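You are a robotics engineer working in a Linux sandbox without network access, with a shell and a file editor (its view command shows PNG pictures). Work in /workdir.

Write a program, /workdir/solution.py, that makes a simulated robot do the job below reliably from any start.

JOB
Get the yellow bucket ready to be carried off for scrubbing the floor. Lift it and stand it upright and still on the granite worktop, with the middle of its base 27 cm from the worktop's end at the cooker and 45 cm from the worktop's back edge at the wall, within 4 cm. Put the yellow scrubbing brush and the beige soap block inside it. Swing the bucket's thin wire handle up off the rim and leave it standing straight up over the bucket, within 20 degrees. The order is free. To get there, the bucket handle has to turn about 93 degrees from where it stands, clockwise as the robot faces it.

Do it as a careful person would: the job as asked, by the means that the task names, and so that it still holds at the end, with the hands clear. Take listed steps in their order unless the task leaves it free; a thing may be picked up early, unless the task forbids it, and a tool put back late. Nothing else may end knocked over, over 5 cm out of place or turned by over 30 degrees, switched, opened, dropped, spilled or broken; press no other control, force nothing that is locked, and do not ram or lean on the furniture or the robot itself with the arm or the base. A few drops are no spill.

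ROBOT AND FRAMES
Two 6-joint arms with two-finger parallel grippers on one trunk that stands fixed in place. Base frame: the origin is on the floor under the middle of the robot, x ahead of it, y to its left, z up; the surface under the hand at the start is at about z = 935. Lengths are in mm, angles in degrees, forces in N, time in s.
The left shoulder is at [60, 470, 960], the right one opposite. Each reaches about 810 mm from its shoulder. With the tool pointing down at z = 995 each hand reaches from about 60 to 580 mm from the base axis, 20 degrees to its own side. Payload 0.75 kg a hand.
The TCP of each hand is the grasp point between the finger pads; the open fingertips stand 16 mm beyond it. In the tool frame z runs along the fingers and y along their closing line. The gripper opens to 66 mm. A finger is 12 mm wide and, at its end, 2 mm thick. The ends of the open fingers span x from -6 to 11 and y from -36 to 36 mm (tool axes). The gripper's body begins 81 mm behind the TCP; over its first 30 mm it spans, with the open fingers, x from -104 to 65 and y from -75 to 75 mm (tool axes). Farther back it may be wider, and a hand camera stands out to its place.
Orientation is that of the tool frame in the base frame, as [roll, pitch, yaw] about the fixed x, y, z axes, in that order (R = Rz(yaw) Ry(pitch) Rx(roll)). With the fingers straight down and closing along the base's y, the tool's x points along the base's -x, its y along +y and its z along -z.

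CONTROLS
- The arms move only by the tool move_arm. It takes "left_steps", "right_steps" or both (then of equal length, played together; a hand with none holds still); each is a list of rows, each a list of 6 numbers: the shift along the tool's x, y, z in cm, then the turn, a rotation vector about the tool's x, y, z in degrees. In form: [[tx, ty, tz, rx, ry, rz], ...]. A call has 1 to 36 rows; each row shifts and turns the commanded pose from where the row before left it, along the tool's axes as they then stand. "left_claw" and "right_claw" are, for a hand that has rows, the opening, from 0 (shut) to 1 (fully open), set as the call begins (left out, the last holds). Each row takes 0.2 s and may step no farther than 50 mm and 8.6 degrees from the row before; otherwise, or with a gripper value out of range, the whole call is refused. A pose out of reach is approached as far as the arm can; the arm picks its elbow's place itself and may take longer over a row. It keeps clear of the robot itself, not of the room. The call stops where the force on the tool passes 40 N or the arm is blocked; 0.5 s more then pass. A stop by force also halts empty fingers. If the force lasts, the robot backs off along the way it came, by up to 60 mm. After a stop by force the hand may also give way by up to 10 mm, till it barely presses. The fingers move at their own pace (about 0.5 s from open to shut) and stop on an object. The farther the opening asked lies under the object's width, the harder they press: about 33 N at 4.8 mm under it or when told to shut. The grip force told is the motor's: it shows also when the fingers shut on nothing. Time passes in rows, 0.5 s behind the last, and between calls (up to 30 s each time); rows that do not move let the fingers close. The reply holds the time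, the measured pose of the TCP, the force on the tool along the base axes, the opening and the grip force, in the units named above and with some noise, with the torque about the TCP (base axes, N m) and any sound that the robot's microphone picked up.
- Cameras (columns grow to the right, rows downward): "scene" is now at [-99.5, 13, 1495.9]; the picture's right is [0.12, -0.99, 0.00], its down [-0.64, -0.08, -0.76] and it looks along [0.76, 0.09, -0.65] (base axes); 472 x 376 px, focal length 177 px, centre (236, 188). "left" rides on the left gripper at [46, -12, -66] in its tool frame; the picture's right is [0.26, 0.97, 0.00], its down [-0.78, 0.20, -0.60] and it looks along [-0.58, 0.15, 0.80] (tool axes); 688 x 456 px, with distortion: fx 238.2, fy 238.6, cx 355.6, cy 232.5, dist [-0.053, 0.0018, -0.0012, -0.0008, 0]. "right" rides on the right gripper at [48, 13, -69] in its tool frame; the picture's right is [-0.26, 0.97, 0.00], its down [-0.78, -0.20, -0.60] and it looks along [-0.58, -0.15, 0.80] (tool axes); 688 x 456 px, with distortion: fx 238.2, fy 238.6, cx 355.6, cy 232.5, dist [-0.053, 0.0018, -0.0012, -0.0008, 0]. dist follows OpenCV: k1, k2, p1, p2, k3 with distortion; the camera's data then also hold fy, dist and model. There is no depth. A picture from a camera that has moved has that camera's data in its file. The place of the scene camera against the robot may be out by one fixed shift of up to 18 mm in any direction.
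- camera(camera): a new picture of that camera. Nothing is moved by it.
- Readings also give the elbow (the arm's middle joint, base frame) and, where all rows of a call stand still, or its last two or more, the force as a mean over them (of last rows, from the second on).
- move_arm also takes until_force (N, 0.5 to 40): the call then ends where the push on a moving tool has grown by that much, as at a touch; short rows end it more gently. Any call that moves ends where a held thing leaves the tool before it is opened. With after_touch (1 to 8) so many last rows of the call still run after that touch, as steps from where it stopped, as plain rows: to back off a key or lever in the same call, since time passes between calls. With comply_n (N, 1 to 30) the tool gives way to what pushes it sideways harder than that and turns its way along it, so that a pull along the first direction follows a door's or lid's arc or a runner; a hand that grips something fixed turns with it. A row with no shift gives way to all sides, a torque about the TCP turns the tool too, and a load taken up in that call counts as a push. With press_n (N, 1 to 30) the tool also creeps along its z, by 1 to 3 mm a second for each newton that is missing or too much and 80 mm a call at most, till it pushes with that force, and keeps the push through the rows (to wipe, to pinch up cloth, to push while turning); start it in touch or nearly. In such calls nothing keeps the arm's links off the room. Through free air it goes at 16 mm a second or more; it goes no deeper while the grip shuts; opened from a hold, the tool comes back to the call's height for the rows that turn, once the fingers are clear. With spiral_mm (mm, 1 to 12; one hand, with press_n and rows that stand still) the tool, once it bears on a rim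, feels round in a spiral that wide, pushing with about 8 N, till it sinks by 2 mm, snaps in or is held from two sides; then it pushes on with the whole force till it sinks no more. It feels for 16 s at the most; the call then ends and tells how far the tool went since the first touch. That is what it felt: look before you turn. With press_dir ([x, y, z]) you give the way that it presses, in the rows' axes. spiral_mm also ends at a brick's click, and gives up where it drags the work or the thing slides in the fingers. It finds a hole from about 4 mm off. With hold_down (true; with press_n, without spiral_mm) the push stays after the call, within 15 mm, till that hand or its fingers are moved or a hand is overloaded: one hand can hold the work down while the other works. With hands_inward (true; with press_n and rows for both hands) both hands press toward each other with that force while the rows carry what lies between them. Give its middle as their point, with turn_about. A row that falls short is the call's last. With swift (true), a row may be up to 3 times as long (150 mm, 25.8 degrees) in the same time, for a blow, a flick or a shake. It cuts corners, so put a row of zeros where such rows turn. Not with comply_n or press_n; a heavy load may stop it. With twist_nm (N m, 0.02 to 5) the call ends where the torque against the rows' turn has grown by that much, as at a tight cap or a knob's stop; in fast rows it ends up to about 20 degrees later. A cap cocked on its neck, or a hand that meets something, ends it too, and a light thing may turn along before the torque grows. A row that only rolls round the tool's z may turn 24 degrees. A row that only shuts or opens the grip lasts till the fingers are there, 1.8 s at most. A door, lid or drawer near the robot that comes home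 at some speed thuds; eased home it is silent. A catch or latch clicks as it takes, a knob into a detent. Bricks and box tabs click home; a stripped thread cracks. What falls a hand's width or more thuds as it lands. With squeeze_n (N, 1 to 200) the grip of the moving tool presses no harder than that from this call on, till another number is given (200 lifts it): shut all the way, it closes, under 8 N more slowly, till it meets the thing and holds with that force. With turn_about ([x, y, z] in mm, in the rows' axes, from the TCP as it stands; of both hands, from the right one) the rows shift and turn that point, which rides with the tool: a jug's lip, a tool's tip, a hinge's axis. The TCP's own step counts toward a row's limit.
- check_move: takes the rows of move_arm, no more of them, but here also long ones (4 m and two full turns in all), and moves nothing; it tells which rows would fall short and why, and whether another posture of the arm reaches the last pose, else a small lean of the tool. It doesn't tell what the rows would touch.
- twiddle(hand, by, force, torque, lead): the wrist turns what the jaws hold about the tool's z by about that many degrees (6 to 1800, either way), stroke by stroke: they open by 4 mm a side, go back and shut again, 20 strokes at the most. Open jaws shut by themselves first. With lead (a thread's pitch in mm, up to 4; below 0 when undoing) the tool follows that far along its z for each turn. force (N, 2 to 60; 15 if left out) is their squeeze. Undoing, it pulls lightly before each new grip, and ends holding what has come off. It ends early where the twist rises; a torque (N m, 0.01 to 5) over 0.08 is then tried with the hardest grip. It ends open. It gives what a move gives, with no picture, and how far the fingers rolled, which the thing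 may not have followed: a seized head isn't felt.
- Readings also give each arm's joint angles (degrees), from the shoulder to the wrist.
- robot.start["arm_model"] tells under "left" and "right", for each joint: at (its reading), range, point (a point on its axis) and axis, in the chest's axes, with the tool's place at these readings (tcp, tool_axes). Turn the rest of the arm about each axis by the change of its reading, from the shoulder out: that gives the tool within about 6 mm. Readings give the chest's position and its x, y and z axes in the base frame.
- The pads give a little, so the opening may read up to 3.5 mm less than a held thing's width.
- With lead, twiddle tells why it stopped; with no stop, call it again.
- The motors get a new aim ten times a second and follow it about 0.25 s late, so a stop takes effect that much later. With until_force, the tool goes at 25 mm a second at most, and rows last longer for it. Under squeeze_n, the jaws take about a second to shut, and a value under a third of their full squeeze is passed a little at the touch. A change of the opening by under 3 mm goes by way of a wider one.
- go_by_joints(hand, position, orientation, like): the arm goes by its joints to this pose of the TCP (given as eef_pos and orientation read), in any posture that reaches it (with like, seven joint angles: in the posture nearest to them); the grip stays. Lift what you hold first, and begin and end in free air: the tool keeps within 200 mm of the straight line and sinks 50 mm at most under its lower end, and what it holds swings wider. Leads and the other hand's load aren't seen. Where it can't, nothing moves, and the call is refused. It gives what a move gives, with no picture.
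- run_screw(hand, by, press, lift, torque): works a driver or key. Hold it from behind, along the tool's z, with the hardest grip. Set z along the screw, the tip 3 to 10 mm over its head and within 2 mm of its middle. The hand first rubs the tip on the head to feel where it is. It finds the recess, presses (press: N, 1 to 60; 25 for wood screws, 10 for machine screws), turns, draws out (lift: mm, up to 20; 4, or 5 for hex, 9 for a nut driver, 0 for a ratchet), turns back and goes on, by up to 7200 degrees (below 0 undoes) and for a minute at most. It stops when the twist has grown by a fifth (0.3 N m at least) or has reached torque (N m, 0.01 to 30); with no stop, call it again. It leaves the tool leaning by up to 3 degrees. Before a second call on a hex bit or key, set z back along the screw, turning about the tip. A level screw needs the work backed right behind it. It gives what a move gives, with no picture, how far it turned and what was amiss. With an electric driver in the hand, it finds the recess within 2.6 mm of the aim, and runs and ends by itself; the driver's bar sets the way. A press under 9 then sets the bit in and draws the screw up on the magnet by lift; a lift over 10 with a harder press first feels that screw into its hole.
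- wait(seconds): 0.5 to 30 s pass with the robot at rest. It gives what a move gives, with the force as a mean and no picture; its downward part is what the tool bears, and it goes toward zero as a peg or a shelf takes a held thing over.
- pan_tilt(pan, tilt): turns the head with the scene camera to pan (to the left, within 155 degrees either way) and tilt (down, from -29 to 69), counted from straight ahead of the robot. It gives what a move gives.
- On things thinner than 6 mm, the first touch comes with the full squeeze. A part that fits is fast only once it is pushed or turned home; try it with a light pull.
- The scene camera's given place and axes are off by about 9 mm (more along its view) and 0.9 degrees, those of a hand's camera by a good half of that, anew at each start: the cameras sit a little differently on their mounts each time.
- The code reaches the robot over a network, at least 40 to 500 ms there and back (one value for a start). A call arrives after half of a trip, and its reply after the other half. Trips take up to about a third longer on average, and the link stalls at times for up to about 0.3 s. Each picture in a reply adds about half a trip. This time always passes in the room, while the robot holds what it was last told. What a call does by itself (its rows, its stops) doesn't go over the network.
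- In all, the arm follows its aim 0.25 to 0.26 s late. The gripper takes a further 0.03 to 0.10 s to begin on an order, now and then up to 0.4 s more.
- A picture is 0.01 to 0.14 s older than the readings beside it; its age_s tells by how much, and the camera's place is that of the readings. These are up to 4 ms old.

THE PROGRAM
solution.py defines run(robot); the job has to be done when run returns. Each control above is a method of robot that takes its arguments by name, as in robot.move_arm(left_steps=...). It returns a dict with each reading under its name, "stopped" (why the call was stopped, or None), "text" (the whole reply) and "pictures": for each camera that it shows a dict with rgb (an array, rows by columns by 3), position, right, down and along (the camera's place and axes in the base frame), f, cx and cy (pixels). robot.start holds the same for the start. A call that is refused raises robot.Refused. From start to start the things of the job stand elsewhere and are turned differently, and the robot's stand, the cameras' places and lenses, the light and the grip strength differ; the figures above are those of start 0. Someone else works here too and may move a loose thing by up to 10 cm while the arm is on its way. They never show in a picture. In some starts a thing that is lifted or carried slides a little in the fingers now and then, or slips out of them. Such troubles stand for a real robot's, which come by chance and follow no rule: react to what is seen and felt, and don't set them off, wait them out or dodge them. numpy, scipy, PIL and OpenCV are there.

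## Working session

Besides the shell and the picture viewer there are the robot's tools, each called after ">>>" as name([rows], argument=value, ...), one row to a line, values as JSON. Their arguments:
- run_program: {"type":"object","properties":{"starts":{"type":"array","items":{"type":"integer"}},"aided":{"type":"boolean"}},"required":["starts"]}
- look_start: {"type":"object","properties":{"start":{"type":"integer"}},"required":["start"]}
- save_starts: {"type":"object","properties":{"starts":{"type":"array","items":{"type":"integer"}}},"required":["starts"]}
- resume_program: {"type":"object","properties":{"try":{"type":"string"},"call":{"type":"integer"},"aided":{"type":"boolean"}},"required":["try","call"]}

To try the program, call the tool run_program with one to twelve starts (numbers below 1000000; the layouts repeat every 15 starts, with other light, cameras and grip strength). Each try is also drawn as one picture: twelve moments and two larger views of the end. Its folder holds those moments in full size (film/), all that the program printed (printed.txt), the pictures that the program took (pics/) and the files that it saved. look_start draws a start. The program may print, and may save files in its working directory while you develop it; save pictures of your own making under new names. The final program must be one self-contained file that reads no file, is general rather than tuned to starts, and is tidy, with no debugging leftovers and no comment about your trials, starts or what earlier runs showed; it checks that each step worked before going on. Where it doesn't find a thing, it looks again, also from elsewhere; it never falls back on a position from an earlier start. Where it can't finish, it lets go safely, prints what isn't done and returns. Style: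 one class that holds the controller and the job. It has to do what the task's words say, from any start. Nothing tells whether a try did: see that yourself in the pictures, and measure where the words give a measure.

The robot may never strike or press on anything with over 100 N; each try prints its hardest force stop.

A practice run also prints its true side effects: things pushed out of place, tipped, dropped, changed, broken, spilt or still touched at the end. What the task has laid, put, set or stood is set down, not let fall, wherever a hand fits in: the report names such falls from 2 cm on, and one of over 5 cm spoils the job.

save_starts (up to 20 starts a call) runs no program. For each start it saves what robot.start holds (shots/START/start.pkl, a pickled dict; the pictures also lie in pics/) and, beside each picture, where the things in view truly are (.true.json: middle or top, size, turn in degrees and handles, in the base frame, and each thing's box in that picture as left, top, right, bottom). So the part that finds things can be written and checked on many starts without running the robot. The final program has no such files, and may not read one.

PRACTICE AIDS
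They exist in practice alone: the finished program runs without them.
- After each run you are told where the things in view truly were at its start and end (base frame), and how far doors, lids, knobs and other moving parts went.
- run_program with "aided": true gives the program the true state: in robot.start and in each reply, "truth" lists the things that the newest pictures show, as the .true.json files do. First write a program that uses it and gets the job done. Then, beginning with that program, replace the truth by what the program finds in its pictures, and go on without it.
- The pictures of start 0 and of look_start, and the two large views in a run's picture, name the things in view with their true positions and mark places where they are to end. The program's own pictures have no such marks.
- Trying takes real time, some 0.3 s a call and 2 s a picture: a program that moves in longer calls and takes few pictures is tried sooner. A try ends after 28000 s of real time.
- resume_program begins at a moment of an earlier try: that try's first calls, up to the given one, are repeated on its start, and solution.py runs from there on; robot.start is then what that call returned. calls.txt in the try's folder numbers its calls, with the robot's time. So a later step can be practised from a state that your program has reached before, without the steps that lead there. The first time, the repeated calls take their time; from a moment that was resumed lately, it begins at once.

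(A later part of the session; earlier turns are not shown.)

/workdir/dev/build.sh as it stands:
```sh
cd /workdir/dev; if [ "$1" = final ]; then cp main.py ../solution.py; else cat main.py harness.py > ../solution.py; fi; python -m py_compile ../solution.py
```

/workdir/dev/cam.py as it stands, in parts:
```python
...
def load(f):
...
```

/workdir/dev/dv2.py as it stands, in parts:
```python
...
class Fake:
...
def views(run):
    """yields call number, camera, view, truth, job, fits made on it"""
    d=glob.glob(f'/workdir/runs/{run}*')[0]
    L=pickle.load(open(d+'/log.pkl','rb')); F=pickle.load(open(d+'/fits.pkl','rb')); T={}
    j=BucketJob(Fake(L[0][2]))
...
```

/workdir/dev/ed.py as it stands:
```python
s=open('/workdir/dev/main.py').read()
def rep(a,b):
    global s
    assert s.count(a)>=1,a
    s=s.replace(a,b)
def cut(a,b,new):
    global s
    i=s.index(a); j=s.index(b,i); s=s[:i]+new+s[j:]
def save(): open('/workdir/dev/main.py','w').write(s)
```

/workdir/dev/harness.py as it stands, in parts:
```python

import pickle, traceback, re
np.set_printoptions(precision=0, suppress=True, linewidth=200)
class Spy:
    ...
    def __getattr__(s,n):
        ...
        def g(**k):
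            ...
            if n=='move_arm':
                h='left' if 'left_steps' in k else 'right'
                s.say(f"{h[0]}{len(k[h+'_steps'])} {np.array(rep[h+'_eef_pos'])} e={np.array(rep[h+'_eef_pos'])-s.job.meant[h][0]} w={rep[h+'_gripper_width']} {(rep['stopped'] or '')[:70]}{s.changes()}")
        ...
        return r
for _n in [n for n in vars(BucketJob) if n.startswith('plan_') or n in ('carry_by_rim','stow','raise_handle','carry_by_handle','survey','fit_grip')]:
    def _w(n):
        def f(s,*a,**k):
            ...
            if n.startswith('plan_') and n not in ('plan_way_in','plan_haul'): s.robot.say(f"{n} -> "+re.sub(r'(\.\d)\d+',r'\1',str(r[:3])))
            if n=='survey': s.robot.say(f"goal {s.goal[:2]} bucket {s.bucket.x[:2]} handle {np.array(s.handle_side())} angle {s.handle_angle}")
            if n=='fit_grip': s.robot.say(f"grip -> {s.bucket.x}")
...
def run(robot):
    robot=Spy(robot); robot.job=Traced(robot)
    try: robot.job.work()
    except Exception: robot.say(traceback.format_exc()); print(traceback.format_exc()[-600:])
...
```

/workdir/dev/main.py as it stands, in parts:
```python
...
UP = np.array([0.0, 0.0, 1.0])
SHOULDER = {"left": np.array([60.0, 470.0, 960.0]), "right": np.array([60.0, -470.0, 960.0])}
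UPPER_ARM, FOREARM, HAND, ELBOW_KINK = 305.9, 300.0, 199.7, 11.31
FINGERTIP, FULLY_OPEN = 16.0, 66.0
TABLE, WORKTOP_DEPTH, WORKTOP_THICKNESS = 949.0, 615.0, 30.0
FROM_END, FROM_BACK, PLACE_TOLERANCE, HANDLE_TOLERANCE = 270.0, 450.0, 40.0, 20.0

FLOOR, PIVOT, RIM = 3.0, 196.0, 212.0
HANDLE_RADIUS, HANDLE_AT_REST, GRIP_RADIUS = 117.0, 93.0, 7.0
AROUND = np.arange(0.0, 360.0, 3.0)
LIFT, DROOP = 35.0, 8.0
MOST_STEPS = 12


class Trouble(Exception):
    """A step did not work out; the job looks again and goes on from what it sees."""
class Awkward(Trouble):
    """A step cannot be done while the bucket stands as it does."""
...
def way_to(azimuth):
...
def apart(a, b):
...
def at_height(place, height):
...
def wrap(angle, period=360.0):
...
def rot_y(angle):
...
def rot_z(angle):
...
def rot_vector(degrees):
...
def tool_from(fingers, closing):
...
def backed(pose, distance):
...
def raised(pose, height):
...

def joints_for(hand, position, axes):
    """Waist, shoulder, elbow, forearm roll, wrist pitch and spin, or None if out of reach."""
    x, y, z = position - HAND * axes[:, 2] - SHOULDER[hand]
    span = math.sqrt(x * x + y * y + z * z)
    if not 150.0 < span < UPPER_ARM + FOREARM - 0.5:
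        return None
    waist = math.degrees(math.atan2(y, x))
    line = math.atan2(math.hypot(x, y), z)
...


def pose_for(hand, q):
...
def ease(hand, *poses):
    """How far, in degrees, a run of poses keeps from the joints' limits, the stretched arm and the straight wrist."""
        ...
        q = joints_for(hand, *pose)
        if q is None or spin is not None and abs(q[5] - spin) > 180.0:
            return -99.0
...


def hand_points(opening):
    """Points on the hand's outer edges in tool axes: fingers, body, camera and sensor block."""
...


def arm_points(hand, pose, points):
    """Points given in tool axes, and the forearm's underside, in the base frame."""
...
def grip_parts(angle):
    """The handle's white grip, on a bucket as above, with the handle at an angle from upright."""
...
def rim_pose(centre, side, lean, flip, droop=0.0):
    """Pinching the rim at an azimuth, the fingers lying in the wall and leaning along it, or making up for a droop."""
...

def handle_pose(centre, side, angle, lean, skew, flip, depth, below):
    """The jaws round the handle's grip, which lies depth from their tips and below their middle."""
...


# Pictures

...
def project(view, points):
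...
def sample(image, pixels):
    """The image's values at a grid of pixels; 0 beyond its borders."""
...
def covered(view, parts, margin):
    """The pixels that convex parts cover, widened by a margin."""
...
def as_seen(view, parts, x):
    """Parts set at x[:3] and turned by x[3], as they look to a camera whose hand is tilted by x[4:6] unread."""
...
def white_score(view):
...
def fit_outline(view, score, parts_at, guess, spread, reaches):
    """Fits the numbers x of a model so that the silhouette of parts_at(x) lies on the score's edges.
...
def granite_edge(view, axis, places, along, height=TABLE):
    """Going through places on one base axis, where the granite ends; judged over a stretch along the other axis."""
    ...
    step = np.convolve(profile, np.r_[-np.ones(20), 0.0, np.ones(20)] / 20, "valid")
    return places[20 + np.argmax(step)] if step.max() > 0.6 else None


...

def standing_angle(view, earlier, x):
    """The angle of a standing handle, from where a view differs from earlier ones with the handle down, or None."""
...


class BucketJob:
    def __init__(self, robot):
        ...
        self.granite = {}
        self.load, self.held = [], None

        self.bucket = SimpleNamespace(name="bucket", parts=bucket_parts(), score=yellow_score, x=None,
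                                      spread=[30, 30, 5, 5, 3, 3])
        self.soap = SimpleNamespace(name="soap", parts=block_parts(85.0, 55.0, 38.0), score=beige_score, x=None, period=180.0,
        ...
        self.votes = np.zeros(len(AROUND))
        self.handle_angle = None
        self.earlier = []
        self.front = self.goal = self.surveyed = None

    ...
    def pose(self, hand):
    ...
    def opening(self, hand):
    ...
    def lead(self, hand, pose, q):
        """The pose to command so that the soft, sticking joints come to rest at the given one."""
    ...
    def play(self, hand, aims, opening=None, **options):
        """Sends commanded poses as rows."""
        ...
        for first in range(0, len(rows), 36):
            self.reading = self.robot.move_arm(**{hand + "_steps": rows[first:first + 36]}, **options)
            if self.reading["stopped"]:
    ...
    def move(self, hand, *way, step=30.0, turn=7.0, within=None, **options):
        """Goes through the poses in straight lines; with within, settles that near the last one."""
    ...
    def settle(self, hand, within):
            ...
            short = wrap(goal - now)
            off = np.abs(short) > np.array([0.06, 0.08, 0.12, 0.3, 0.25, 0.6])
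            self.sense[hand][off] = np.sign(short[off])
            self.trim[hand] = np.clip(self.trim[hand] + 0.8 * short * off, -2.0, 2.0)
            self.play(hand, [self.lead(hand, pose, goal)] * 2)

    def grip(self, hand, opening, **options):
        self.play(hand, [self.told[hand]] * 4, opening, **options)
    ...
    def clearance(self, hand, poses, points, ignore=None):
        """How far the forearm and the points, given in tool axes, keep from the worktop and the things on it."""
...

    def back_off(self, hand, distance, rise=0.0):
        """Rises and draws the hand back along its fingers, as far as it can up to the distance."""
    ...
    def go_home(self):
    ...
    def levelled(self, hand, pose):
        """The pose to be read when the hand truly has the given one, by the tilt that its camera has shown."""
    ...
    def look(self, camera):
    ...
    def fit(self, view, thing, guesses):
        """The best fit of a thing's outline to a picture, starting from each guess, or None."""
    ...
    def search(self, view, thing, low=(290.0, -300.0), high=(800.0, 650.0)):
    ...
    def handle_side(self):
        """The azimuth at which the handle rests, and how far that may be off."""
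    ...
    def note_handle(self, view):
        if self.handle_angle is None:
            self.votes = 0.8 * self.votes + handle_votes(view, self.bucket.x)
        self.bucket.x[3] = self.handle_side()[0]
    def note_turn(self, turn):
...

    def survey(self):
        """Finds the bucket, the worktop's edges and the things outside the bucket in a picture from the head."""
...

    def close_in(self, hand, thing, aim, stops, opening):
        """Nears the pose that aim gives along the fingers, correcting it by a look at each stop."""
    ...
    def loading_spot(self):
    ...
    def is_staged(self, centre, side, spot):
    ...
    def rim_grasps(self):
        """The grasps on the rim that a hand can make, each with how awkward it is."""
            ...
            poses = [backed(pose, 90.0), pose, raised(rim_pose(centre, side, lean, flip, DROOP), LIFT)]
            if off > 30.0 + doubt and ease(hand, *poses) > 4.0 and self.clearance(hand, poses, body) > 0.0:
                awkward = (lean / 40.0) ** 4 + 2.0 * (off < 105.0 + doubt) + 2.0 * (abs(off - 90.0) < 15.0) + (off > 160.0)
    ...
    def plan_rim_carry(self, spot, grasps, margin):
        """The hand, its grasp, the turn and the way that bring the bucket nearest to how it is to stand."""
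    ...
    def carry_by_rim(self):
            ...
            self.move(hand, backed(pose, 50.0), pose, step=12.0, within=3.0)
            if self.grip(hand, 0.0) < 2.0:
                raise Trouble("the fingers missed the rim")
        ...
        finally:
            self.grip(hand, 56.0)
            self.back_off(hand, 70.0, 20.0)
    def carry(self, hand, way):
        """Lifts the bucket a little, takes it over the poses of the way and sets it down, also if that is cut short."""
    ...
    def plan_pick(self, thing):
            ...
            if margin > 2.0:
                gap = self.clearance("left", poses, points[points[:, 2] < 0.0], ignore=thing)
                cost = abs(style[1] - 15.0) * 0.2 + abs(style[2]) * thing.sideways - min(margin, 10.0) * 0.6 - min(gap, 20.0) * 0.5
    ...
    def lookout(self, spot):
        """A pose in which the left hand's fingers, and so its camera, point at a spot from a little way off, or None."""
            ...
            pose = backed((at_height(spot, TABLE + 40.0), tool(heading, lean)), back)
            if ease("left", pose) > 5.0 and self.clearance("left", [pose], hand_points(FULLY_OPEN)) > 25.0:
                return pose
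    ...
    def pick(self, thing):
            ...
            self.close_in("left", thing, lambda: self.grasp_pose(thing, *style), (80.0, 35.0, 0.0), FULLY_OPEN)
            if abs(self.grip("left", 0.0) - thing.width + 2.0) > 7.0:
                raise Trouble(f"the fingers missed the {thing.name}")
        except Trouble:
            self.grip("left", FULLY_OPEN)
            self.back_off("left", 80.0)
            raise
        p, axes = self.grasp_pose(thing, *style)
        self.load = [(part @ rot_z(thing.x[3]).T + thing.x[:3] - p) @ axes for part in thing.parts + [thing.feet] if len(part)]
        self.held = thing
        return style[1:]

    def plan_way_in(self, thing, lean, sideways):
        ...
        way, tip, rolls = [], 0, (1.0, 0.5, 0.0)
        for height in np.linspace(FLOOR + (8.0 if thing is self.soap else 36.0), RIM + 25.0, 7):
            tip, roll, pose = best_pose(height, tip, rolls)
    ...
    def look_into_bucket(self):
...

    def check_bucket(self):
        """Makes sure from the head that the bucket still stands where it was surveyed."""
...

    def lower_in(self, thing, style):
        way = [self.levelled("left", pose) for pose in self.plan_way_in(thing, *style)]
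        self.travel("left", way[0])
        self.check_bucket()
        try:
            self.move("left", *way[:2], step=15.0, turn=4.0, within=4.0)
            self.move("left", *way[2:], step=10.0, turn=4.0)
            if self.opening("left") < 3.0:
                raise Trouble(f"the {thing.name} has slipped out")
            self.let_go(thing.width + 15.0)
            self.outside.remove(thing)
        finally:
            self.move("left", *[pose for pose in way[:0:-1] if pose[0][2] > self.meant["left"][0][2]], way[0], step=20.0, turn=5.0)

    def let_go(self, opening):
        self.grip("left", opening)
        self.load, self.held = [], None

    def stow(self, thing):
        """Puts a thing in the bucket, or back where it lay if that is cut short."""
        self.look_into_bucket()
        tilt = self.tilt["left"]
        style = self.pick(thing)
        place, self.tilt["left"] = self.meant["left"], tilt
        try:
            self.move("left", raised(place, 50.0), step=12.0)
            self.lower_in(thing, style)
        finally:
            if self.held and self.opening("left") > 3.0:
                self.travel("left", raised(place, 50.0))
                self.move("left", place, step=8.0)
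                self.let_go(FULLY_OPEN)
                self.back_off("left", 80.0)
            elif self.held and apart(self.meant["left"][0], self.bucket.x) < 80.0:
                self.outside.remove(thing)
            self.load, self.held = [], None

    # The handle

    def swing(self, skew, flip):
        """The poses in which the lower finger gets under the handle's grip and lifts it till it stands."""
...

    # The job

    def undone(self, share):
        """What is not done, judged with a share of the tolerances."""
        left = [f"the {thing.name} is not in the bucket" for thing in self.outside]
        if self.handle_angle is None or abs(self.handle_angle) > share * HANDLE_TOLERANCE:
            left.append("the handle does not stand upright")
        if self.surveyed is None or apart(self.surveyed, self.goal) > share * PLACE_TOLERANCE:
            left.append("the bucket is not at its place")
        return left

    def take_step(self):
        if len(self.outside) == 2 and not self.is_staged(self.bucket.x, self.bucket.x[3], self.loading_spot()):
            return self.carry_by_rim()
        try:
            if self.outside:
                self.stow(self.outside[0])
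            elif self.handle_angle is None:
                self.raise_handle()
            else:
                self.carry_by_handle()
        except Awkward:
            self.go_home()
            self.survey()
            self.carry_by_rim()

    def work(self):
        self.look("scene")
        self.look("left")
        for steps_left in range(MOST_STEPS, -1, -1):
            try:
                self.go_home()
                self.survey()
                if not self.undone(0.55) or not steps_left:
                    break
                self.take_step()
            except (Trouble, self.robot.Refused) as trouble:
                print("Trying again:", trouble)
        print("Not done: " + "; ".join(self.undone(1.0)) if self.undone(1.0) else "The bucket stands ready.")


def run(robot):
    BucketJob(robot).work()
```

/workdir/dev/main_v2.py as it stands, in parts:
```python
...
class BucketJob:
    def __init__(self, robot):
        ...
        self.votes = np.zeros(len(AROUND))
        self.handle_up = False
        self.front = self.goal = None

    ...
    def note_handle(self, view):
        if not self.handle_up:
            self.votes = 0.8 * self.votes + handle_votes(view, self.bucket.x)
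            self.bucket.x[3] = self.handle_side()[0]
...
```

```bash
cd /workdir/dev && cp main.py main_v3.py && python - <<'EOF'
exec(open('ed.py').read())
rep('''HANDLE_RADIUS, HANDLE_AT_REST, GRIP_RADIUS = 117.0, 93.0, 7.0
AROUND = np.arange(0.0, 360.0, 3.0)
LIFT, DROOP = 35.0, 8.0
MOST_STEPS = 12
''','''HANDLE_RADIUS, HANDLE_AT_REST, HANDLE_LEANING, GRIP_RADIUS = 117.0, 93.0, 45.0, 7.0
AROUND = np.arange(0.0, 360.0, 3.0)
LIFT, DROOP = 35.0, 8.0
GENTLY, FIRMLY = 4.0, 200.0
HEAD_TURNS = [(0.0, 40.0), (18.0, 45.0), (-15.0, 35.0), (5.0, 30.0)]
MOST_STEPS = 24
''')
rep("FROM_END, FROM_BACK, PLACE_TOLERANCE, HANDLE_TOLERANCE = 270.0, 450.0, 40.0, 20.0","FROM_END, FROM_BACK, PLACE_TOLERANCE = 270.0, 450.0, 40.0")
cut("def handle_pose(","# Pictures",'''def handle_pose(bucket, style, angle, depth=24.0, below=0.0):
    """The jaws round the handle's grip, which lies depth from their tips and below their middle.

    The style is how far the fingers point aside, and which of them is the upper one."""
    (skew, flip), side = style, rot_z(bucket[3])
    grip = bucket[:3] + PIVOT * UP + HANDLE_RADIUS * side @ rot_y(angle)[:, 2]
    frame = side @ rot_y(np.interp(angle, [0.0, 45.0, 72.0], [80.0, 65.0, 50.0])) @ rot_vector([skew, 0.0, 0.0])
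    fingers, upper = -frame[:, 2], -frame[:, 0]
    return grip + (depth - FINGERTIP) * fingers + below * upper, tool_from(fingers, flip * upper)


def hook_poses(bucket, style):
    """The lower finger gets under the resting handle's grip and lifts it clear of the rim."""
    on_pad = FULLY_OPEN / 2 - GRIP_RADIUS
    lifting = [handle_pose(bucket, style, angle, max(83.0 - angle, 11.0), on_pad)
               for angle in np.linspace(HANDLE_AT_REST, 58.0, 6)]
    return [handle_pose(bucket, style, HANDLE_AT_REST, 0.0, on_pad - 13.0)] + lifting


def arc_poses(bucket, style):
    """The jaws go with the handle's grip from where it leans towards the hand to where it stands."""
    return [handle_pose(bucket, style, angle) for angle in np.linspace(HANDLE_LEANING, 0.0, 7)]


''')
cut("def standing_angle(","class BucketJob",'''def handle_stands(view, earlier, x):
    """Whether a view differs, where an upright handle has its grip, from all earlier ones with the handle down."""
    level = np.median(view.rgb)
    changes = [cv2.GaussianBlur(view.rgb - rgb * level / np.median(rgb), (0, 0), 0.7) for rgb in earlier]
    change = np.abs(changes).mean(3).min(0) / level
    axis = np.linspace((0.0, -28.0, HANDLE_RADIUS), (0.0, 28.0, HANDLE_RADIUS), 11)
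    grips = np.array(as_seen(view, [axis @ rot_y(angle).T + PIVOT * UP for angle in range(-14, 15, 2)], x))
    return np.minimum(sample(change, project(view, grips)), 0.3).mean(1).max() > 0.1


''')
rep('''        self.load, self.held = [], None

        self.bucket''','''        self.load, self.held = [], None
        self.head_turns = itertools.cycle(HEAD_TURNS)

        self.bucket''')
rep("        self.handle_angle = None\n        self.earlier","        self.handle_up = False\n        self.earlier")
cut("            self.sense[hand][off] = np.sign(short[off])","            self.play(hand, [self.lead(hand, pose, goal)] * 2)",'''            gain = np.where(short * self.sense[hand] < 0.0, 0.2, 0.8)
            self.sense[hand][off] = np.sign(short[off])
            self.trim[hand] = np.clip(self.trim[hand] + gain * short * off, -2.0, 2.0)
''')
cut("    def grip(self","    def back_off(",'''    def release(self, hand, opening):
        self.play(hand, [self.told[hand]] * 4, opening, squeeze_n=FIRMLY)

    def pinch(self, hand, force=FIRMLY):
        """Shuts the fingers. Returns how far apart they stay."""
        self.play(hand, [self.told[hand]] * (4 if force == FIRMLY else 8), 0.0, squeeze_n=force)
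        return self.opening(hand)

    def gaps(self, hand, poses, points, ignore=None):
        """For each pose, how far the forearm and points in tool axes keep from the worktop and the things on it."""
        cloud = np.array([arm_points(hand, pose, points) for pose in poses])
        height = cloud[..., 2] - TABLE
        gaps = [height]
        for thing in self.outside:
            if thing is not ignore and thing is not self.held and thing.x is not None:
                size = np.abs(np.vstack(thing.parts)).max(0)
                gaps.append((np.abs((cloud - at_height(thing.x, TABLE)) @ rot_z(thing.x[3])) - size).max(2))
        if self.bucket.x is not None:
            radius = np.linalg.norm(cloud[..., :2] - self.bucket.x[:2], axis=2)
            top = PIVOT + HANDLE_RADIUS + GRIP_RADIUS if self.handle_up else RIM
            gaps.append(np.maximum(radius - np.minimum(81.0 + 0.19 * height, 122.0), height - top))
        return np.min(gaps, axis=(0, 2))

    def travel(self, hand, pose, opening=None):
        """Goes to a pose by the joints, along the shortest of some routes that keeps well clear of things."""
        if ease(hand, pose) < -6.0:
            raise Trouble(f"the {hand} hand cannot reach there")
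        ends, points = (self.meant[hand], pose), np.vstack([hand_points(FULLY_OPEN), *self.load])
        room = self.gaps(hand, ends, points)
        stops = [[joints_for(hand, *end), *detours(hand, end)] for end in ends]

        def leg(a, b):
            count = 2 + int(np.max(np.abs(b - a) / [3.0, 3.0, 3.5, 6.0, 6.0, 7.0]))
            poses = [pose_for(hand, q) for q in np.linspace(a, b, count)]
            wanted = np.min([[gap + 0.15 * np.linalg.norm(p - end[0]) for p, _ in poses] for gap, end in zip(room, ends)], 0)
            gaps = self.gaps(hand, poses, points)
            cost = count + 4.0 * max(np.max(np.minimum(wanted, 40.0) - gaps) - 3.0, 0.0)
            return SimpleNamespace(poses=poses[1:], cost=cost, gap=gaps.min())

        firsts, lasts = [leg(stops[0][0], q) for q in stops[0]], [leg(q, stops[1][0]) for q in stops[1]]
        routes = [(first, leg(a, b), last) for a, first in zip(stops[0], firsts) for b, last in zip(stops[1], lasts)]
        route = min(routes, key=lambda legs: sum(part.cost for part in legs))
        if min(part.gap for part in route) < min(room.min() - 8.0, 10.0):
            raise Trouble(f"the {hand} hand has no clear way there")
        self.trim[hand][:] = 0.0
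        self.move(hand, *[pose for part in route for pose in part.poses], step=45.0, turn=8.0, opening=opening)

''')
rep('''def hand_points(opening):''','''def detours(hand, pose):
    """Joint angles by way of which the arm may leave or near a pose: above it, nearer the shoulder, or folded up."""
    q = joints_for(hand, *pose)
    inward = -way_to(q[0])
    shifts = (110.0 * UP, 240.0 * UP + 50.0 * inward, 20.0 * UP + 170.0 * inward, -110.0 * pose[1][:, 2])
    shifted = [(pose[0] + shift, pose[1]) for shift in shifts]
    postures = ((5.0, 45.0, 0.0, 85.0), (-35.0, 115.0, 0.0, 80.0), (-35.0, 85.0, 0.0, 85.0))
    return ([joints_for(hand, *other) for other in shifted if ease(hand, other) > -2.0]
            + [np.r_[q[0], posture, q[5]] for posture in postures])


def hand_points(opening):''')
rep("self.clearance(hand, poses, body) > 0.0","self.gaps(hand, poses, body).min() > 0.0")
rep('self.clearance("left", poses, points[points[:, 2] < 0.0], ignore=thing)','self.gaps("left", poses, points[points[:, 2] < 0.0], ignore=thing).min()')
rep('self.clearance("left", [pose], hand_points(FULLY_OPEN)) > 25.0','self.gaps("left", [pose], hand_points(FULLY_OPEN))[0] > 25.0')
rep("if self.grip(hand, 0.0) < 2.0:","if self.pinch(hand) < 2.0:")
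rep("self.grip(hand, 56.0)","self.release(hand, 56.0)")
rep('abs(self.grip("left", 0.0) - thing.width + 2.0)','abs(self.pinch("left") - thing.width + 2.0)')
rep("        if self.handle_angle is None:\n            self.votes = 0.8","        if not self.handle_up:\n            self.votes = 0.8")

cut("    def survey(self):","    def close_in(",'''    def note_fall(self, view):
        """Notes that the handle lies on the rim again, on one side or the other."""
        side = self.handle_side()[0]
        self.handle_up, self.votes = False, np.maximum(self.votes, np.roll(self.votes, len(AROUND) // 2))
        self.note_handle(view)
        if abs(wrap(self.bucket.x[3] - side)) > 90.0:
            self.bucket.parts = [part @ rot_z(180.0) for part in self.bucket.parts]

    def find_bucket(self, view):
        found = self.fit(view, self.bucket, self.search(view, self.bucket))
        if found is None:
            raise Trouble("the bucket is not to be seen")
        return at_height(found.x, TABLE)

    def follow_bucket(self):
        """Looks from the head how far the bucket has moved, and moves what the hand knows of it along."""
        shift = self.find_bucket(self.look("scene")) - self.surveyed
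        self.surveyed = self.surveyed + shift
        self.bucket.x[:3] += shift
        return np.linalg.norm(shift)

    def survey(self):
        """Finds the bucket, its goal and the things outside it from the head, which turns if it misses something."""
        for _ in HEAD_TURNS:
            try:
                return self.take_in(self.look("scene"))
            except Trouble as trouble:
                print("Looking again:", trouble)
                pan, tilt = next(self.head_turns)
                self.reading, self.earlier = self.robot.pan_tilt(pan=pan, tilt=tilt), []
        raise Trouble("the head does not see enough of the worktop")

    def take_in(self, view):
        self.surveyed = self.find_bucket(view)
        self.bucket.x = np.r_[self.surveyed, self.handle_side()[0], 0.0, 0.0]
        if not self.handle_up:
            self.note_handle(view)
            self.earlier.append(view.rgb)
        elif self.earlier and not handle_stands(view, self.earlier, self.bucket.x):
            self.note_fall(view)
        view.free *= 1 - covered(view, as_seen(view, self.bucket.parts, self.bucket.x), 2)
        front = granite_edge(view, 0, np.arange(520.0, 150.0, -2.0), np.arange(0.0, 520.0, 8.0), TABLE - WORKTOP_THICKNESS)
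        back = granite_edge(view, 0, np.arange(700.0, 1100.0, 2.0), np.arange(250.0, 520.0, 8.0))
        end = granite_edge(view, 1, np.arange(0.0, -400.0, -2.0), np.arange(front + 30.0, front + 500.0, 8.0))
        self.front = 0.9 * front + 0.1 * (back - WORKTOP_DEPTH)
        self.goal = np.array([self.front + WORKTOP_DEPTH - FROM_BACK, end - 3.0 + FROM_END, TABLE])
        for thing in self.outside:
            if thing is not self.held:
                found = self.fit(view, thing, self.search(view, thing, (self.front + 10.0, end)))
                thing.x = found and found.x

    def look_closer(self, hand, thing):
        """Refits a thing from the hand's camera. Returns how far it is from where it was thought to be."""
        view, before = self.look(hand), thing.x
        found = self.fit(view, thing, [np.r_[before[:2], TABLE, before[3], self.tilt[hand]]])
        if found is None or found.quality < (0.6 if thing is self.bucket else 0.72):
            places = self.search(view, thing, before[:2] - 130.0, before[:2] + 130.0)
            other = self.fit(view, thing, [np.r_[place[:4], self.tilt[hand]] for place in places])
            if found is None or other is not None and other.quality > found.quality + 0.08:
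                found = other
        if found is None:
            raise Trouble(f"the {thing.name} is not where it was")
        thing.x, self.tilt[hand] = found.x, found.x[4:]
        if thing is self.bucket:
            self.note_handle(view)
            thing.x[2] += 0.3 * (TABLE - thing.x[2])
            return apart(before, found.x)
        return apart(before, found.x) + 0.5 * abs(wrap(before[3] - found.x[3], 180.0))

''')
rep('''    return places[20 + np.argmax(step)] if step.max() > 0.6 else None
''','''    if step.max() < 0.6:
        raise Trouble("an edge of the worktop is not to be seen")
    return places[20 + np.argmax(step)]
''')
rep('''            self.grip("left", FULLY_OPEN)
            self.back_off("left", 80.0)
            raise
''','''            self.release("left", FULLY_OPEN)
            self.back_off("left", 80.0)
            raise
''')
rep('''        self.held = thing
        return style[1:]''','''        self.held, thing.taken_at = thing, self.meant["left"]
        return style[1:]''')
rep("RIM + 25.0, 7):","RIM + 35.0, 7):")
cut("    def check_bucket(self):","    # The job",'''    def lower_in(self, thing, style):
        way = [self.levelled("left", pose) for pose in self.plan_way_in(thing, *style)]
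        self.travel("left", way[0])
        if self.follow_bucket() > 12.0:
            raise Trouble("the bucket has been moved")
        try:
            self.move("left", *way[:2], step=15.0, turn=4.0, within=4.0)
            self.move("left", *way[2:], step=10.0, turn=4.0)
            if self.opening("left") < 3.0:
                raise Trouble(f"the {thing.name} has slipped out")
            self.let_go(thing.width + 15.0)
            self.outside.remove(thing)
        finally:
            above = [pose for pose in way[:0:-1] if pose[0][2] > self.meant["left"][0][2]]
            self.move("left", *above, way[0], step=20.0, turn=5.0)

    def let_go(self, opening):
        self.release("left", opening)
        self.load, self.held = [], None

    def stow(self, thing):
        self.look_into_bucket()
        tilt = self.tilt["left"]
        style = self.pick(thing)
        self.tilt["left"] = tilt
        self.move("left", raised(thing.taken_at, 50.0), step=12.0)
        self.lower_in(thing, style)

    def clear_hand(self):
        """Lays back a thing whose stowing was cut short, or notes where it went if it has slipped out."""
        thing = self.held
        if self.pinch("left") > 3.0:
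            self.travel("left", raised(thing.taken_at, 50.0))
            self.move("left", thing.taken_at, step=8.0)
        elif apart(self.meant["left"][0], self.bucket.x) < 80.0:
            self.outside.remove(thing)
        self.let_go(FULLY_OPEN)
        self.back_off("left", 80.0)

    # The handle

    def glide(self, poses, **options):
        self.move("left", *[self.levelled("left", pose) for pose in poses], **options)

    def plan_swing(self):
        plans = []
        for style in itertools.product(range(-35, 36, 5), (-1, 1)):
            way = hook_poses(self.bucket.x, style) + arc_poses(self.bucket.x, style)
            margin = min(ease("left", backed(way[0], 80.0), *way), self.plan_haul(style)[0])
            plans += [(abs(style[0]) / 5.0 - min(margin, 12.0), style)] * int(margin > 1.0)
        if not plans:
            raise Awkward("the hand cannot get under the handle")
        return min(plans)[1]

    def plan_haul(self, style):
        """The ease of the hand that carries the bucket to the goal by its handle, and the bucket's shift and turn."""
        plans = []
        for turn in range(-81, 82, 9):
            change = np.r_[self.goal - self.surveyed, turn, 0.0, 0.0]
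            way = [handle_pose(self.bucket.x + share * change, style, 0.0) for share in np.linspace(0.0, 1.0, 5)]
            leaning = handle_pose(self.bucket.x + change, style, HANDLE_LEANING)
            plans.append((ease("left", *[raised(pose, LIFT) for pose in way], leaning, backed(leaning, 60.0)), change))
        return max(plans, key=lambda plan: min(plan[0], 12.0) - abs(plan[1][3]) / 10.0)

    def fit_grip(self):
        """Corrects the bucket's place and turn by the resting handle's grip, white against the wall."""
        view, grip = self.look("left"), grip_parts(HANDLE_AT_REST)
        score = white_score(view) * view.free * covered(view, as_seen(view, self.bucket.parts, self.bucket.x), 0)
        found = fit_outline(view, score, lambda x: as_seen(view, grip, x), self.bucket.x, [3, 3, 4, 8, 0.01, 0.01], (24, 14, 8, 4))
        if found.quality < 0.4:
            raise Trouble("the handle's grip is not where it was")
        self.bucket.x = found.x

    def hook_handle(self, style):
        """Lifts the resting handle on the lower finger till it leans."""
        self.close_in("left", self.bucket, lambda: hook_poses(self.bucket.x, style)[0], (80.0, 40.0, 0.0), FULLY_OPEN)
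        self.fit_grip()
        way = hook_poses(self.bucket.x, style)
        self.glide(way[:2], step=5.0, within=2.0)
        self.handle_up = True
        self.glide(way[2:], step=7.0)

    def retake_handle(self, style):
        self.close_in("left", self.bucket, lambda: handle_pose(self.bucket.x, style, 0.0), (110.0, 70.0), FULLY_OPEN)
        self.glide([handle_pose(self.bucket.x, style, 0.0)], step=7.0, within=2.0)
        self.lean_handle(style)

    def pinch_grip(self, force):
        if abs(self.pinch("left", force) - 2.0 * GRIP_RADIUS - 1.5) > 5.0:
            raise Trouble("the fingers do not hold the handle's grip")

    def lean_handle(self, style):
        """Lets the handle lean on the lower finger, so that the bucket stands free."""
        self.pinch_grip(GENTLY)
        self.glide(arc_poses(self.bucket.x, style)[::-1], step=7.0)
        self.release("left", 36.0)

    def stand_handle(self, style):
        """Sets the leaning handle upright, held so gently that its grip turns between the fingers."""
        if self.look_closer("left", self.bucket) > 30.0:
            raise Trouble("the bucket has been moved")
        way = arc_poses(self.bucket.x, style)
        self.glide(way[:1], step=5.0, within=2.0)
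        self.pinch_grip(GENTLY)
        self.glide(way[1:], step=7.0)

    def haul(self, style):
        """Carries the bucket to the goal by its standing handle."""
        change = self.plan_haul(style)[1]
        way = [handle_pose(self.bucket.x + share * change, style, 0.0) for share in np.linspace(0.0, 1.0, 5)]
        self.pinch_grip(FIRMLY)
        self.carry("left", [self.levelled("left", pose) for pose in way])
        self.note_turn(change[3])
        self.bucket.x[3] += change[3]
        self.follow_bucket()

    def finish(self):
        """Raises the handle, brings the bucket to the goal by it, and leaves it standing."""
        style = self.plan_swing()
        try:
            (self.retake_handle if self.handle_up else self.hook_handle)(style)
            self.stand_handle(style)
            for _ in range(3):
                self.follow_bucket()
                if apart(self.surveyed, self.goal) < 0.35 * PLACE_TOLERANCE:
                    break
                self.haul(style)
                self.lean_handle(style)
                self.stand_handle(style)
        finally:
            self.release("left", FULLY_OPEN)
            self.back_off("left", 110.0)

''')
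cut("    def undone(self","def run(robot)",'''    def undone(self, share):
        """What is not done, judged with a share of the tolerance."""
        left = [f"the {thing.name} is not in the bucket" for thing in self.outside]
        if not self.handle_up:
            left.append("the handle does not stand upright")
        if self.goal is None or apart(self.surveyed, self.goal) > share * PLACE_TOLERANCE:
            left.append("the bucket is not at its place")
        return left

    def take_step(self):
        if len(self.outside) == 2 and not self.is_staged(self.bucket.x, self.bucket.x[3], self.loading_spot()):
            return self.carry_by_rim()
        try:
            if self.outside:
                self.stow(self.outside[0])
            else:
                self.finish()
        except Awkward:
            self.take_stock()
            self.carry_by_rim()

    def take_stock(self):
        if self.held:
            self.clear_hand()
        self.go_home()
        self.survey()

    def work(self):
        self.look("scene")
        self.look("left")
        for steps_left in range(MOST_STEPS, -1, -1):
            try:
                self.take_stock()
                if not self.undone(0.6) or not steps_left:
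                    break
                self.take_step()
            except (Trouble, self.robot.Refused) as trouble:
                print("Trying again:", trouble)
        print("Not done: " + "; ".join(self.undone(1.0)) if self.undone(1.0) else "The bucket stands ready.")


''')
save()
EOF
grep -n "self.grip(\|handle_angle\|clearance" main.py
```

```text
(no output)
```

```bash
cd /workdir/dev && python - <<'EOF'
exec(open('ed.py').read())
cut("def joints_for(","    waist = math",'''def joints_for(hand, position, axes):
    """Waist, shoulder, elbow, forearm roll, wrist pitch and spin; the arm is stretched for a pose out of reach."""
    x, y, z = position - HAND * axes[:, 2] - SHOULDER[hand]
    span = min(max(math.sqrt(x * x + y * y + z * z), 50.0), UPPER_ARM + FOREARM - 0.01)
''')
rep("if q is None or spin is not None and abs","if spin is not None and abs")
cut("        for _ in range(3):\n            now = joints_for","            off = np.abs(short)",'''        for _ in range(3):
            if not within < np.linalg.norm(self.pose(hand)[0] - pose[0]) < 15.0:
                return
            short = wrap(goal - joints_for(hand, *self.pose(hand)))
''')
rep('''    """The jaws go with the handle's grip from where it leans towards the hand to where it stands."""
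    return [handle_pose(bucket, style, angle) for angle in np.linspace(HANDLE_LEANING, 0.0, 7)]''','''    """The jaws go with the handle's grip from where it leans towards them to where it stands, bearing on it a little."""
    return [handle_pose(bucket, style, HANDLE_LEANING * (1.0 - share), below=-4.0 * share) for share in np.linspace(0, 1, 7)]''')
rep('''                self.stand_handle(style)
        finally:
            self.release("left", FULLY_OPEN)
            self.back_off("left", 110.0)
''','''                self.stand_handle(style)
            self.release("left", FULLY_OPEN)
            self.glide(arc_poses(self.bucket.x, style)[-2::-1], step=7.0)
        finally:
            self.release("left", FULLY_OPEN)
            self.back_off("left", 70.0)
''')
save()
h=open('harness.py').read()
h=h.replace("n in ('carry_by_rim','stow','raise_handle','carry_by_handle','survey','fit_grip')","n in ('carry_by_rim','stow','finish','stand_handle','haul','lean_handle','clear_hand','survey','fit_grip')")
h=h.replace("angle {s.handle_angle}","up {s.handle_up}")
h=h.replace("    try: robot.job.work()","""    try:
        if RESUME:
            j=robot.job; j.home=RESUME['home']; j.told=RESUME['told']; j.meant=dict(j.home); j.outside=[t for t in j.outside if t.name in RESUME['outside']]
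            j.votes=np.maximum(-(wrap(AROUND-RESUME['side'])/5)**2,-30)
        robot.job.work()""")
h=h.replace("import pickle, traceback, re","import pickle, traceback, re\nRESUME=None")
open('harness.py','w').write(h)
EOF
cat > res.py <<'EOF'
# res.py RUN CALL outside... : solution.py for resuming at a call where both arms are at home
exec(open('dv2.py').read())
run,call=sys.argv[1],int(sys.argv[2])
L=pickle.load(open(glob.glob(f'/workdir/runs/{run}*')[0]+'/log.pkl','rb')); j=BucketJob(Fake(L[0][2])); home=dict(j.home); told=dict(j.told); T={}
for name,k,rep in L[:call+1]:
    for t in rep.get('truth') or []: T[t['name']]=t
    if name=='move_arm':
        h='left' if 'left_steps' in k else 'right'; p,r=told[h]
        for row in k[h+'_steps']: p=p+r@np.array(row[:3])*10; r=r@rot_vector(row[3:])
        j.reading=rep; told[h]=j.pose(h) if rep['stopped'] else (p,r)
f=lambda d:'{'+','.join(f"'{h}':(np.array({v[0].tolist()}),np.array({v[1].tolist()}))" for h,v in d.items())+'}'
R=f"RESUME=dict(home={f(home)},told={f(told)},outside={sys.argv[3:]},side={T['bucket']['yaw']-90})"
open('../solution.py','w').write(open('main.py').read()+open('harness.py').read().replace('RESUME=None',R)); print(told['left'][0],T['bucket'])
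EOF
cat > p3.py <<'EOF'
exec(open('dv2.py').read())
import time
class F2:
    def __init__(s,i): s.start=pickle.load(open(f'../shots/{i}/start.pkl','rb'))
    def camera(s,camera): return s.start
class J(BucketJob):
    def play(s,hand,aims,opening=None,**k): s.told[hand]=aims[-1]
    def settle(s,*a): pass
    def travel(s,hand,pose,opening=None):
        t=time.time(); s.rec=None; BucketJob.travel(s,hand,pose,opening)
        g=s.gaps(hand,s.rec,np.vstack([hand_points(66),*s.load])); s.out+=f" [{len(s.rec)} {g.min():.0f}/{min(g[0],g[-1]):.0f}]"; s.tmax=max(s.tmax,time.time()-t)
    def move(s,hand,*way,**k): s.rec=[s.meant[hand],*way]; BucketJob.move(s,hand,*way,**k)
    def look_closer(s,*a): return 0
    def follow_bucket(s): return 0
    def seek(s,thing): s.travel('left',s.lookout(thing.x[:2]))
    def pinch(s,hand,force=0): return s.w
    def opening(s,hand): return s.w
    def fit_grip(s): pass
for i in map(int,sys.argv[1:]) if sys.argv[1:] else range(15):
    j=J(F2(i)); j.w=66; j.tmax=0; j.look('scene'); j.survey(); spot=j.loading_spot(); j.out=f"{i}"
    try:
        for k in range(4):
            hand,g,turn,way=j.plan_rim_carry(spot,j.rim_grasps(),4.0); H=j.handle_side()[0]; j.out+=f" {hand[0]}"
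            j.travel(hand,backed(rim_pose(j.bucket.x,*g),90))
            place=j.bucket.x[:3]+way[-1][0]-rim_pose(j.bucket.x,g[0]+turn,*g[1:],DROOP)[0]
            j.votes=-(wrap(AROUND-H-turn)/6)**2; j.bucket.x[:3]=place; j.surveyed=place; j.bucket.x[3]=H+turn
            j.meant[hand]=way[-1]; j.back_off(hand,70,20); j.go_home()
            if j.is_staged(j.bucket.x,j.bucket.x[3],spot): break
        for th in list(j.outside):
            if th.x is None: j.out+=' UNSEEN'; j.outside.remove(th); continue
            j.w=th.width-2; j.out+=' '+th.name; j.stow(th); j.go_home()
        j.w=15; j.out+=f' finish {j.plan_swing()}'
        def fb(): j.surveyed=j.goal.copy(); j.bucket.x[:3]=j.goal
        st=j.plan_swing(); j.hook_handle(st); j.stand_handle(st); j.follow_bucket=fb; j.out+=f" {j.plan_haul(st)[0]:.0f},{j.plan_haul(st)[1][3]:.0f}"; j.haul(st); j.lean_handle(st); j.back_off('left',70); j.go_home()
    except Trouble as t: j.out+=f' TROUBLE {t}'
    print(j.out,f'{j.tmax:.1f}s')
EOF
python p3.py
```

```text
0 r [30 28/28] [26 29/29] soap [20 43/43] [19 43/43] [7 49/49] [27 35/35] [23 57/57] brush [20 43/43] [17 36/36] [15 36/36] [23 26/26] [19 63/121] finish (0, -1) [12 49/65] 20,0 [13 8/8] 0.1s
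1 r [20 34/34] [28 33/33] soap [23 43/43] [17 43/43] [11 19/19] [35 19/19] [25 48/48] brush [23 43/43] [19 43/43] [6 52/52] [21 35/35] [21 65/122] finish (0, 1) [32 40/65] 26,0 [34 8/8] 0.1s
2 l [23 28/28] [26 29/29] soap [22 43/43] [18 43/43] [8 45/45] [27 35/35] [21 51/51] brush [22 43/43] [24 32/32] [27 21/22] [21 20/24] [19 54/119] finish (10, 1) [42 63/63] 19,-18 [37 7/7] 0.1s
3 r [26 34/34] [19 33/33] l [20 34/34] [29 33/33] soap [21 43/43] [18 43/43] [12 22/22] [35 19/19] [19 40/59] brush [21 43/43] [19 43/43] [9 44/44] [18 35/35] [19 66/122] finish (0, -1) [11 51/65] 13,0 [13 8/8] 0.1s
4 r [23 34/34] [21 33/33] l [19 39/43] [30 24/24] soap [21 43/43] [17 29/29] [11 29/29] [39 24/24] [19 38/57] brush [21 43/43] [21 43/43] [8 28/28] [25 35/35] [19 63/119] finish (0, -1) [11 50/65] 13,9 [12 8/8] 0.0s
5 l [28 34/34] [16 33/33] l [31 34/34] [16 33/33] soap [22 43/43] [17 43/43] [7 26/26] [36 19/19] [20 37/57] brush [22 43/43] [19 39/43] [14 52/52] [22 35/35] [20 62/125] finish (0, 1) [30 40/65] 27,0 [33 8/8] 0.1s
6 r [24 34/34] [27 33/33] soap [25 43/43] [20 43/43] [23 27/27] [38 35/35] [20 37/54] brush [25 43/43] [18 43/43] [16 46/46] [25 35/35] [20 61/114] finish (-10, -1) [14 52/63] 12,18 [13 7/7] 0.1s
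7 l [20 34/34] [34 33/33] soap [24 43/43] [19 43/43] [25 28/28] [35 35/35] [23 51/51] brush [24 43/43] [25 43/43] [12 52/52] [28 35/35] [20 59/119] finish (0, -1) [12 49/65] 30,0 [20 8/8] 0.1s
8 r [25 34/34] [25 33/33] l [21 34/34] [31 33/33] soap [21 43/43] [18 43/43] [35 33/33] [51 28/28] [23 57/57] brush [21 43/43] [18 36/43] [14 42/42] [24 35/35] [19 61/125] finish (0, -1) [11 49/65] 18,0 [13 8/8] 0.1s
9 r [26 28/28] [23 29/29] l [30 34/34] [18 33/33] soap [20 43/43] [17 43/43] [14 38/44] [33 26/26] [22 51/51] brush [20 43/43] [19 43/43] [8 41/41] [22 35/35] [19 58/109] finish (0, 1) [28 42/65] 18,0 [33 8/8] 0.1s
10 r [29 34/34] [33 20/20] soap [23 43/43] [17 43/43] [29 33/33] [36 26/26] [21 39/57] brush [23 43/43] [20 43/43] [9 49/49] [28 35/35] [21 66/122] finish (0, -1) [14 52/65] 19,0 [12 8/8] 0.1s
11 r [19 34/34] [26 33/33] soap [23 43/43] [19 43/43] [22 44/44] [30 29/29] [21 41/61] brush [23 43/43] [25 30/30] [21 30/30] [18 23/23] [20 65/114] finish (0, 1) [32 41/65] 21,0 [37 8/8] 0.1s
12 l [25 28/28] [24 29/29] l [29 43/43] [21 24/24] soap [25 43/43] [20 43/43] [7 49/49] [30 35/35] [23 51/51] brush [25 43/43] [22 38/43] [4 52/52] [26 35/35] [20 58/119] finish (0, 1) [33 37/65] 26,0 [34 8/8] 0.1s
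13 r [29 28/28] [28 29/29] soap [25 43/43] [18 43/43] [8 49/49] [28 35/35] [23 51/51] brush [25 43/43] [23 43/43] [17 52/52] [21 35/35] [20 56/119] finish (0, -1) [11 47/65] 19,0 [16 8/8] 0.1s
14 r [27 34/34] [25 33/33] l [18 38/43] [30 40/40] soap [22 43/43] [17 43/43] [15 14/14] [27 0/0] [20 36/53] brush [22 43/43] [19 43/43] [10 22/22] [37 31/34] [19 60/124] finish (0, -1) [11 48/65] 25,0 [20 8/8] 0.1s
```

```bash
cd /workdir/dev && sed -n 88,92p ../runs/013_start2/calls.txt; sed -n 170,174p ../runs/013_start9/calls.txt; python res.py 013_start2 90
```

```text
88 172.5 s move_arm
89 176.0 s move_arm
90 179.7 s move_arm
91 179.8 s camera
92 185.3 s move_arm
170 263.4 s move_arm
171 267.0 s move_arm
172 270.6 s move_arm
173 270.7 s camera
174 276.3 s move_arm
[ 297.2  470.9 1160.4] {'name': 'bucket', 'centre': [435.0, 87.0, 1055.0], 'size': [224.0, 221.0, 212.0], 'yaw': -99.0, 'tilt': 0, 'foot_top_z': [949.0, 1161.0]}
```

>>> resume_program(try="013_start2", call=90, aided=true)

```text
start 2: the program ran to its end; ended at 287 s after 56 calls; force stops 0; side effects: none; picture: runs/015_start2/film.png
truly, at the start (base frame, mm): bucket middle [523.0, -45.0, 1055.0], turned -74.0 degrees; far worktop top [510.0, 170.0, 949.0], turned -90.0 degrees; scrubbing brush middle [579.0, 289.0, 991.0], turned -34.0 degrees; soap block middle [386.0, 355.0, 968.0], turned 180.0 degrees; bucket handle middle [421.0, -74.0, 1139.0], turned to 93.0 degrees (shut 93.0, open -93.0); front left burner knob middle [318.0, -473.0, 832.0], turned to 0.0 degrees (shut 0.0, open 180.0); back left burner knob middle [318.0, -545.0, 832.0], turned to 0.0 degrees (shut 0.0, open 180.0); oven dial middle [318.0, -340.0, 832.0], turned to 0.0 degrees (shut 0.0, open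 240.0); middle burner knob middle [318.0, -618.0, 832.0], turned to 0.0 degrees (shut 0.0, open 180.0); cooker glass lid middle [542.0, -675.0, 940.0], turned to -0.0 degrees (shut 0.0, open 90.0); oven light button middle [323.0, -750.0, 850.0], slid to -0.0 (shut 0.0, open 3.0)
truly, at the end (base frame, mm): bucket middle [494.0, 52.0, 1055.0], turned -103.0 degrees; far worktop top [510.0, 170.0, 949.0], turned -90.0 degrees; scrubbing brush middle [491.0, 50.0, 1032.0], turned -48.0 degrees; bucket handle middle [493.0, 53.0, 1251.0], turned to 0.4 degrees (shut 93.0, open -93.0); front left burner knob middle [318.0, -473.0, 832.0], turned to 0.0 degrees (shut 0.0, open 180.0); back left burner knob middle [318.0, -545.0, 832.0], turned to 0.0 degrees (shut 0.0, open 180.0); oven dial middle [318.0, -340.0, 832.0], turned to 0.0 degrees (shut 0.0, open 240.0); middle burner knob middle [318.0, -618.0, 832.0], turned to 0.0 degrees (shut 0.0, open 180.0); cooker glass lid middle [542.0, -675.0, 940.0], turned to -0.0 degrees (shut 0.0, open 90.0); oven light button middle [323.0, -750.0, 850.0], slid to -0.0 (shut 0.0, open 3.0)
truly, parts that move: bucket handle turns from 93 (shut) to -93 (open) degrees: 93 at the start, -3.3 to 93 on the way, 0.4 at the end; front left burner knob turns from 0 (shut) to 180 (open) degrees: 0 at the start, 0 to 0 on the way, 0 at the end; back left burner knob turns from 0 (shut) to 180 (open) degrees: 0 at the start, 0 to 0 on the way, 0 at the end; oven dial turns from 0 (shut) to 240 (open) degrees: 0 at the start, 0 to 0 on the way, 0 at the end; middle burner knob turns from 0 (shut) to 180 (open) degrees: 0 at the start, 0 to 0 on the way, 0 at the end; cooker glass lid turns from 0 (shut) to 90 (open) degrees: -0 at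 the start, -0 to -0 on the way, -0 at the end; oven light button slides from 0 (shut) to 3 (open) mm: -0 at the start, -0 to -0 on the way, -0 at the end; top green drawer slides from 0 (shut) to 390 (open) mm: 0 at the start, 0 to 0 on the way, 0 at the end
Trying again: the bucket is not where it was
The bucket stands ready.
 B[494,52,1055]y-103t0 S[426,97,971]y134t0 R[491,50,1032]y-48t0 H0
```

```bash
cd /workdir/dev && cut -c1-150 ../runs/015_start2/trace.txt
```

```text
#3 fit bucket scene q0.93 err=[-8 9 -0] yaw -1 tilt [0 -0]
#3 goal [480 63] bucket [427 96] handle [170 4] up False
#3 finish []
#3 plan_swing -> (0, 1)
#4 l36 [244 124 1208] e=[-3 -2 -2] w=66.0 B[435,87,1055]y-99t0 S[426,97,971]y134t0 R[432,85,1032]y-44t0 H93
#5 fit bucket hand q0.60 err=[3 5 -7] yaw -2 tilt [-1 -8]
#6 l5 [290 115 1180] e=[-3 -2 -4] w=66.0 
#7 l2 [292 115 1182] e=[-1 -2 -1] w=66.0 
#8 l2 [293 116 1183] e=[-0 -1 -0] w=66.0 
#9 fit bucket hand q0.69 err=[-0 3 -6] yaw 0 tilt [0 -8]
#10 l4 [316 112 1155] e=[0 1 -0] w=66.0 
#11 fit bucket hand q0.69 err=[-3 10 -9] yaw -0 tilt [1 -7]
#12 grip -> [429 101 944 170 1 -7]
#13 l7 [326 117 1157] e=[-0 -1 -0] w=66.0 H92
#14 l14 [353 114 1220] e=[1 -0 1] w=66.0 H56
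#14 stand_handle [(0, 1)]
#15 fit bucket hand q0.76 err=[-1 1 -10] yaw 0 tilt [0 -6]
#16 l3 [360 103 1217] e=[0 1 -0] w=66.0 
#17 l8 [360 104 1218] e=[-0 2 1] w=13.4 H42
#18 l18 [443 89 1248] e=[2 3 -2] w=12.9 B[438,84,1056]y-101t1 R[435,82,1033]y-46t1 H2
#19 fit bucket scene q0.85 err=[-7 10 -0] yaw 0 tilt [-0 -0]
#19 haul [(0, 1)]
#20 l4 [444 89 1248] e=[2 3 -2] w=12.2 R[435,82,1033]y-47t1 H1
#21 l4 [448 82 1280] e=[1 -2 -9] w=12.2 B[444,81,1088]y-100t2 R[442,79,1064]y-46t2 H-1
#22 l5 [498 52 1279] e=[3 -2 -9] w=12.2 B[493,54,1085]y-99t3 R[492,52,1062]y-45t3 H-3
#23 l7 [497 57 1250] e=[2 3 -1] w=12.2 B[495,53,1057]y-99t1 R[492,51,1034]y-44t1 H2
#24 fit bucket scene q0.75 err=[-7 11 -0] yaw -1 tilt [-0 -0]
#24 lean_handle [(0, 1)]
#25 l8 [498 58 1249] e=[3 4 -1] w=12.7 B[495,53,1056]y-99t1 R[493,51,1033]y-44t1 H4
#26 l20 [422 70 1215] e=[0 0 -2] w=12.2 B[489,57,1055]y-98t0 R[487,54,1032]y-43t0 H42
#27 l4 [421 71 1215] e=[-1 0 -2] w=36.1 H49
#27 stand_handle [(0, 1)]
#28 fit bucket none
#28 fit bucket none
#28 TROUBLE in stand_handle: the bucket is not where it was
#29 l4 [421 71 1216] e=[-1 1 -2] w=66.0 H56
#30 l6 [363 82 1253] e=[0 -0 -0] w=66.0 R[486,54,1032]y-43t0 H93
#30 TROUBLE in finish: the bucket is not where it was
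#31 l34 [301 468 1159] e=[1 -2 1] w=66.0 
#32 fit bucket scene q0.91 err=[-10 10 -1] yaw -3 tilt [0 -0]
#32 goal [479 63] bucket [479 67] handle [170 2] up False
#32 finish []
#32 plan_swing -> (0, 1)
#33 l26 [303 98 1215] e=[-3 -3 -2] w=66.0 
#34 fit bucket hand q0.67 err=[-0 2 -4] yaw -3 tilt [0 -8]
#35 l4 [340 84 1183] e=[-4 -1 -2] w=66.0 
#36 l2 [344 85 1182] e=[0 -0 -4] w=66.0 
#37 l2 [344 85 1184] e=[0 -1 -2] w=66.0 
#38 l2 [343 86 1183] e=[-1 0 -2] w=66.0 
#39 fit bucket hand q0.65 err=[1 3 -5] yaw -3 tilt [1 -7]
#40 l4 [372 84 1155] e=[1 2 -1] w=66.0 
#41 l2 [371 82 1154] e=[0 -1 -1] w=66.0 
#42 fit bucket hand q0.62 err=[-1 9 -7] yaw -4 tilt [2 -7]
#43 grip -> [485 70 945 171 2 -7]
#44 l6 [380 85 1159] e=[-1 -1 1] w=66.0 B[490,56,1055]y-98t0 H92
#45 l14 [407 82 1221] e=[-1 -1 0] w=66.0 H57
#45 stand_handle [(0, 1)]
#46 fit bucket hand q0.62 err=[3 -1 -6] yaw 1 tilt [1 -7]
#47 l4 [419 70 1220] e=[-0 0 -0] w=66.0 R[487,54,1032]y-43t0 H55
#48 l8 [418 70 1220] e=[-1 0 0] w=13.1 B[489,56,1055]y-98t0 H41
#49 l18 [502 53 1250] e=[1 -0 -3] w=12.9 B[493,51,1056]y-103t1 R[490,50,1034]y-48t1 H0
#50 fit bucket scene q0.77 err=[-7 12 -0] yaw 1 tilt [-0 -0]
#51 l4 [502 53 1252] e=[1 -1 -0] w=65.7 B[494,52,1055]y-103t0 R[491,50,1032]y-48t0
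#52 l17 [426 65 1219] e=[0 -1 -1] w=65.7 
#53 l4 [425 65 1218] e=[-1 -0 -2] w=65.7 
#54 l6 [367 76 1258] e=[-1 -2 1] w=65.7 
#55 l34 [303 467 1158] e=[2 -3 1] w=65.7 
#56 fit bucket scene q0.89 err=[-11 11 -1] yaw 2 tilt [0 -0]
#56 goal [479 63] bucket [483 63] handle [169 2] up True
#56 mounts [(([4., 5., -1]), 0.66), (([0., 0., 0]), 0.0)]
```

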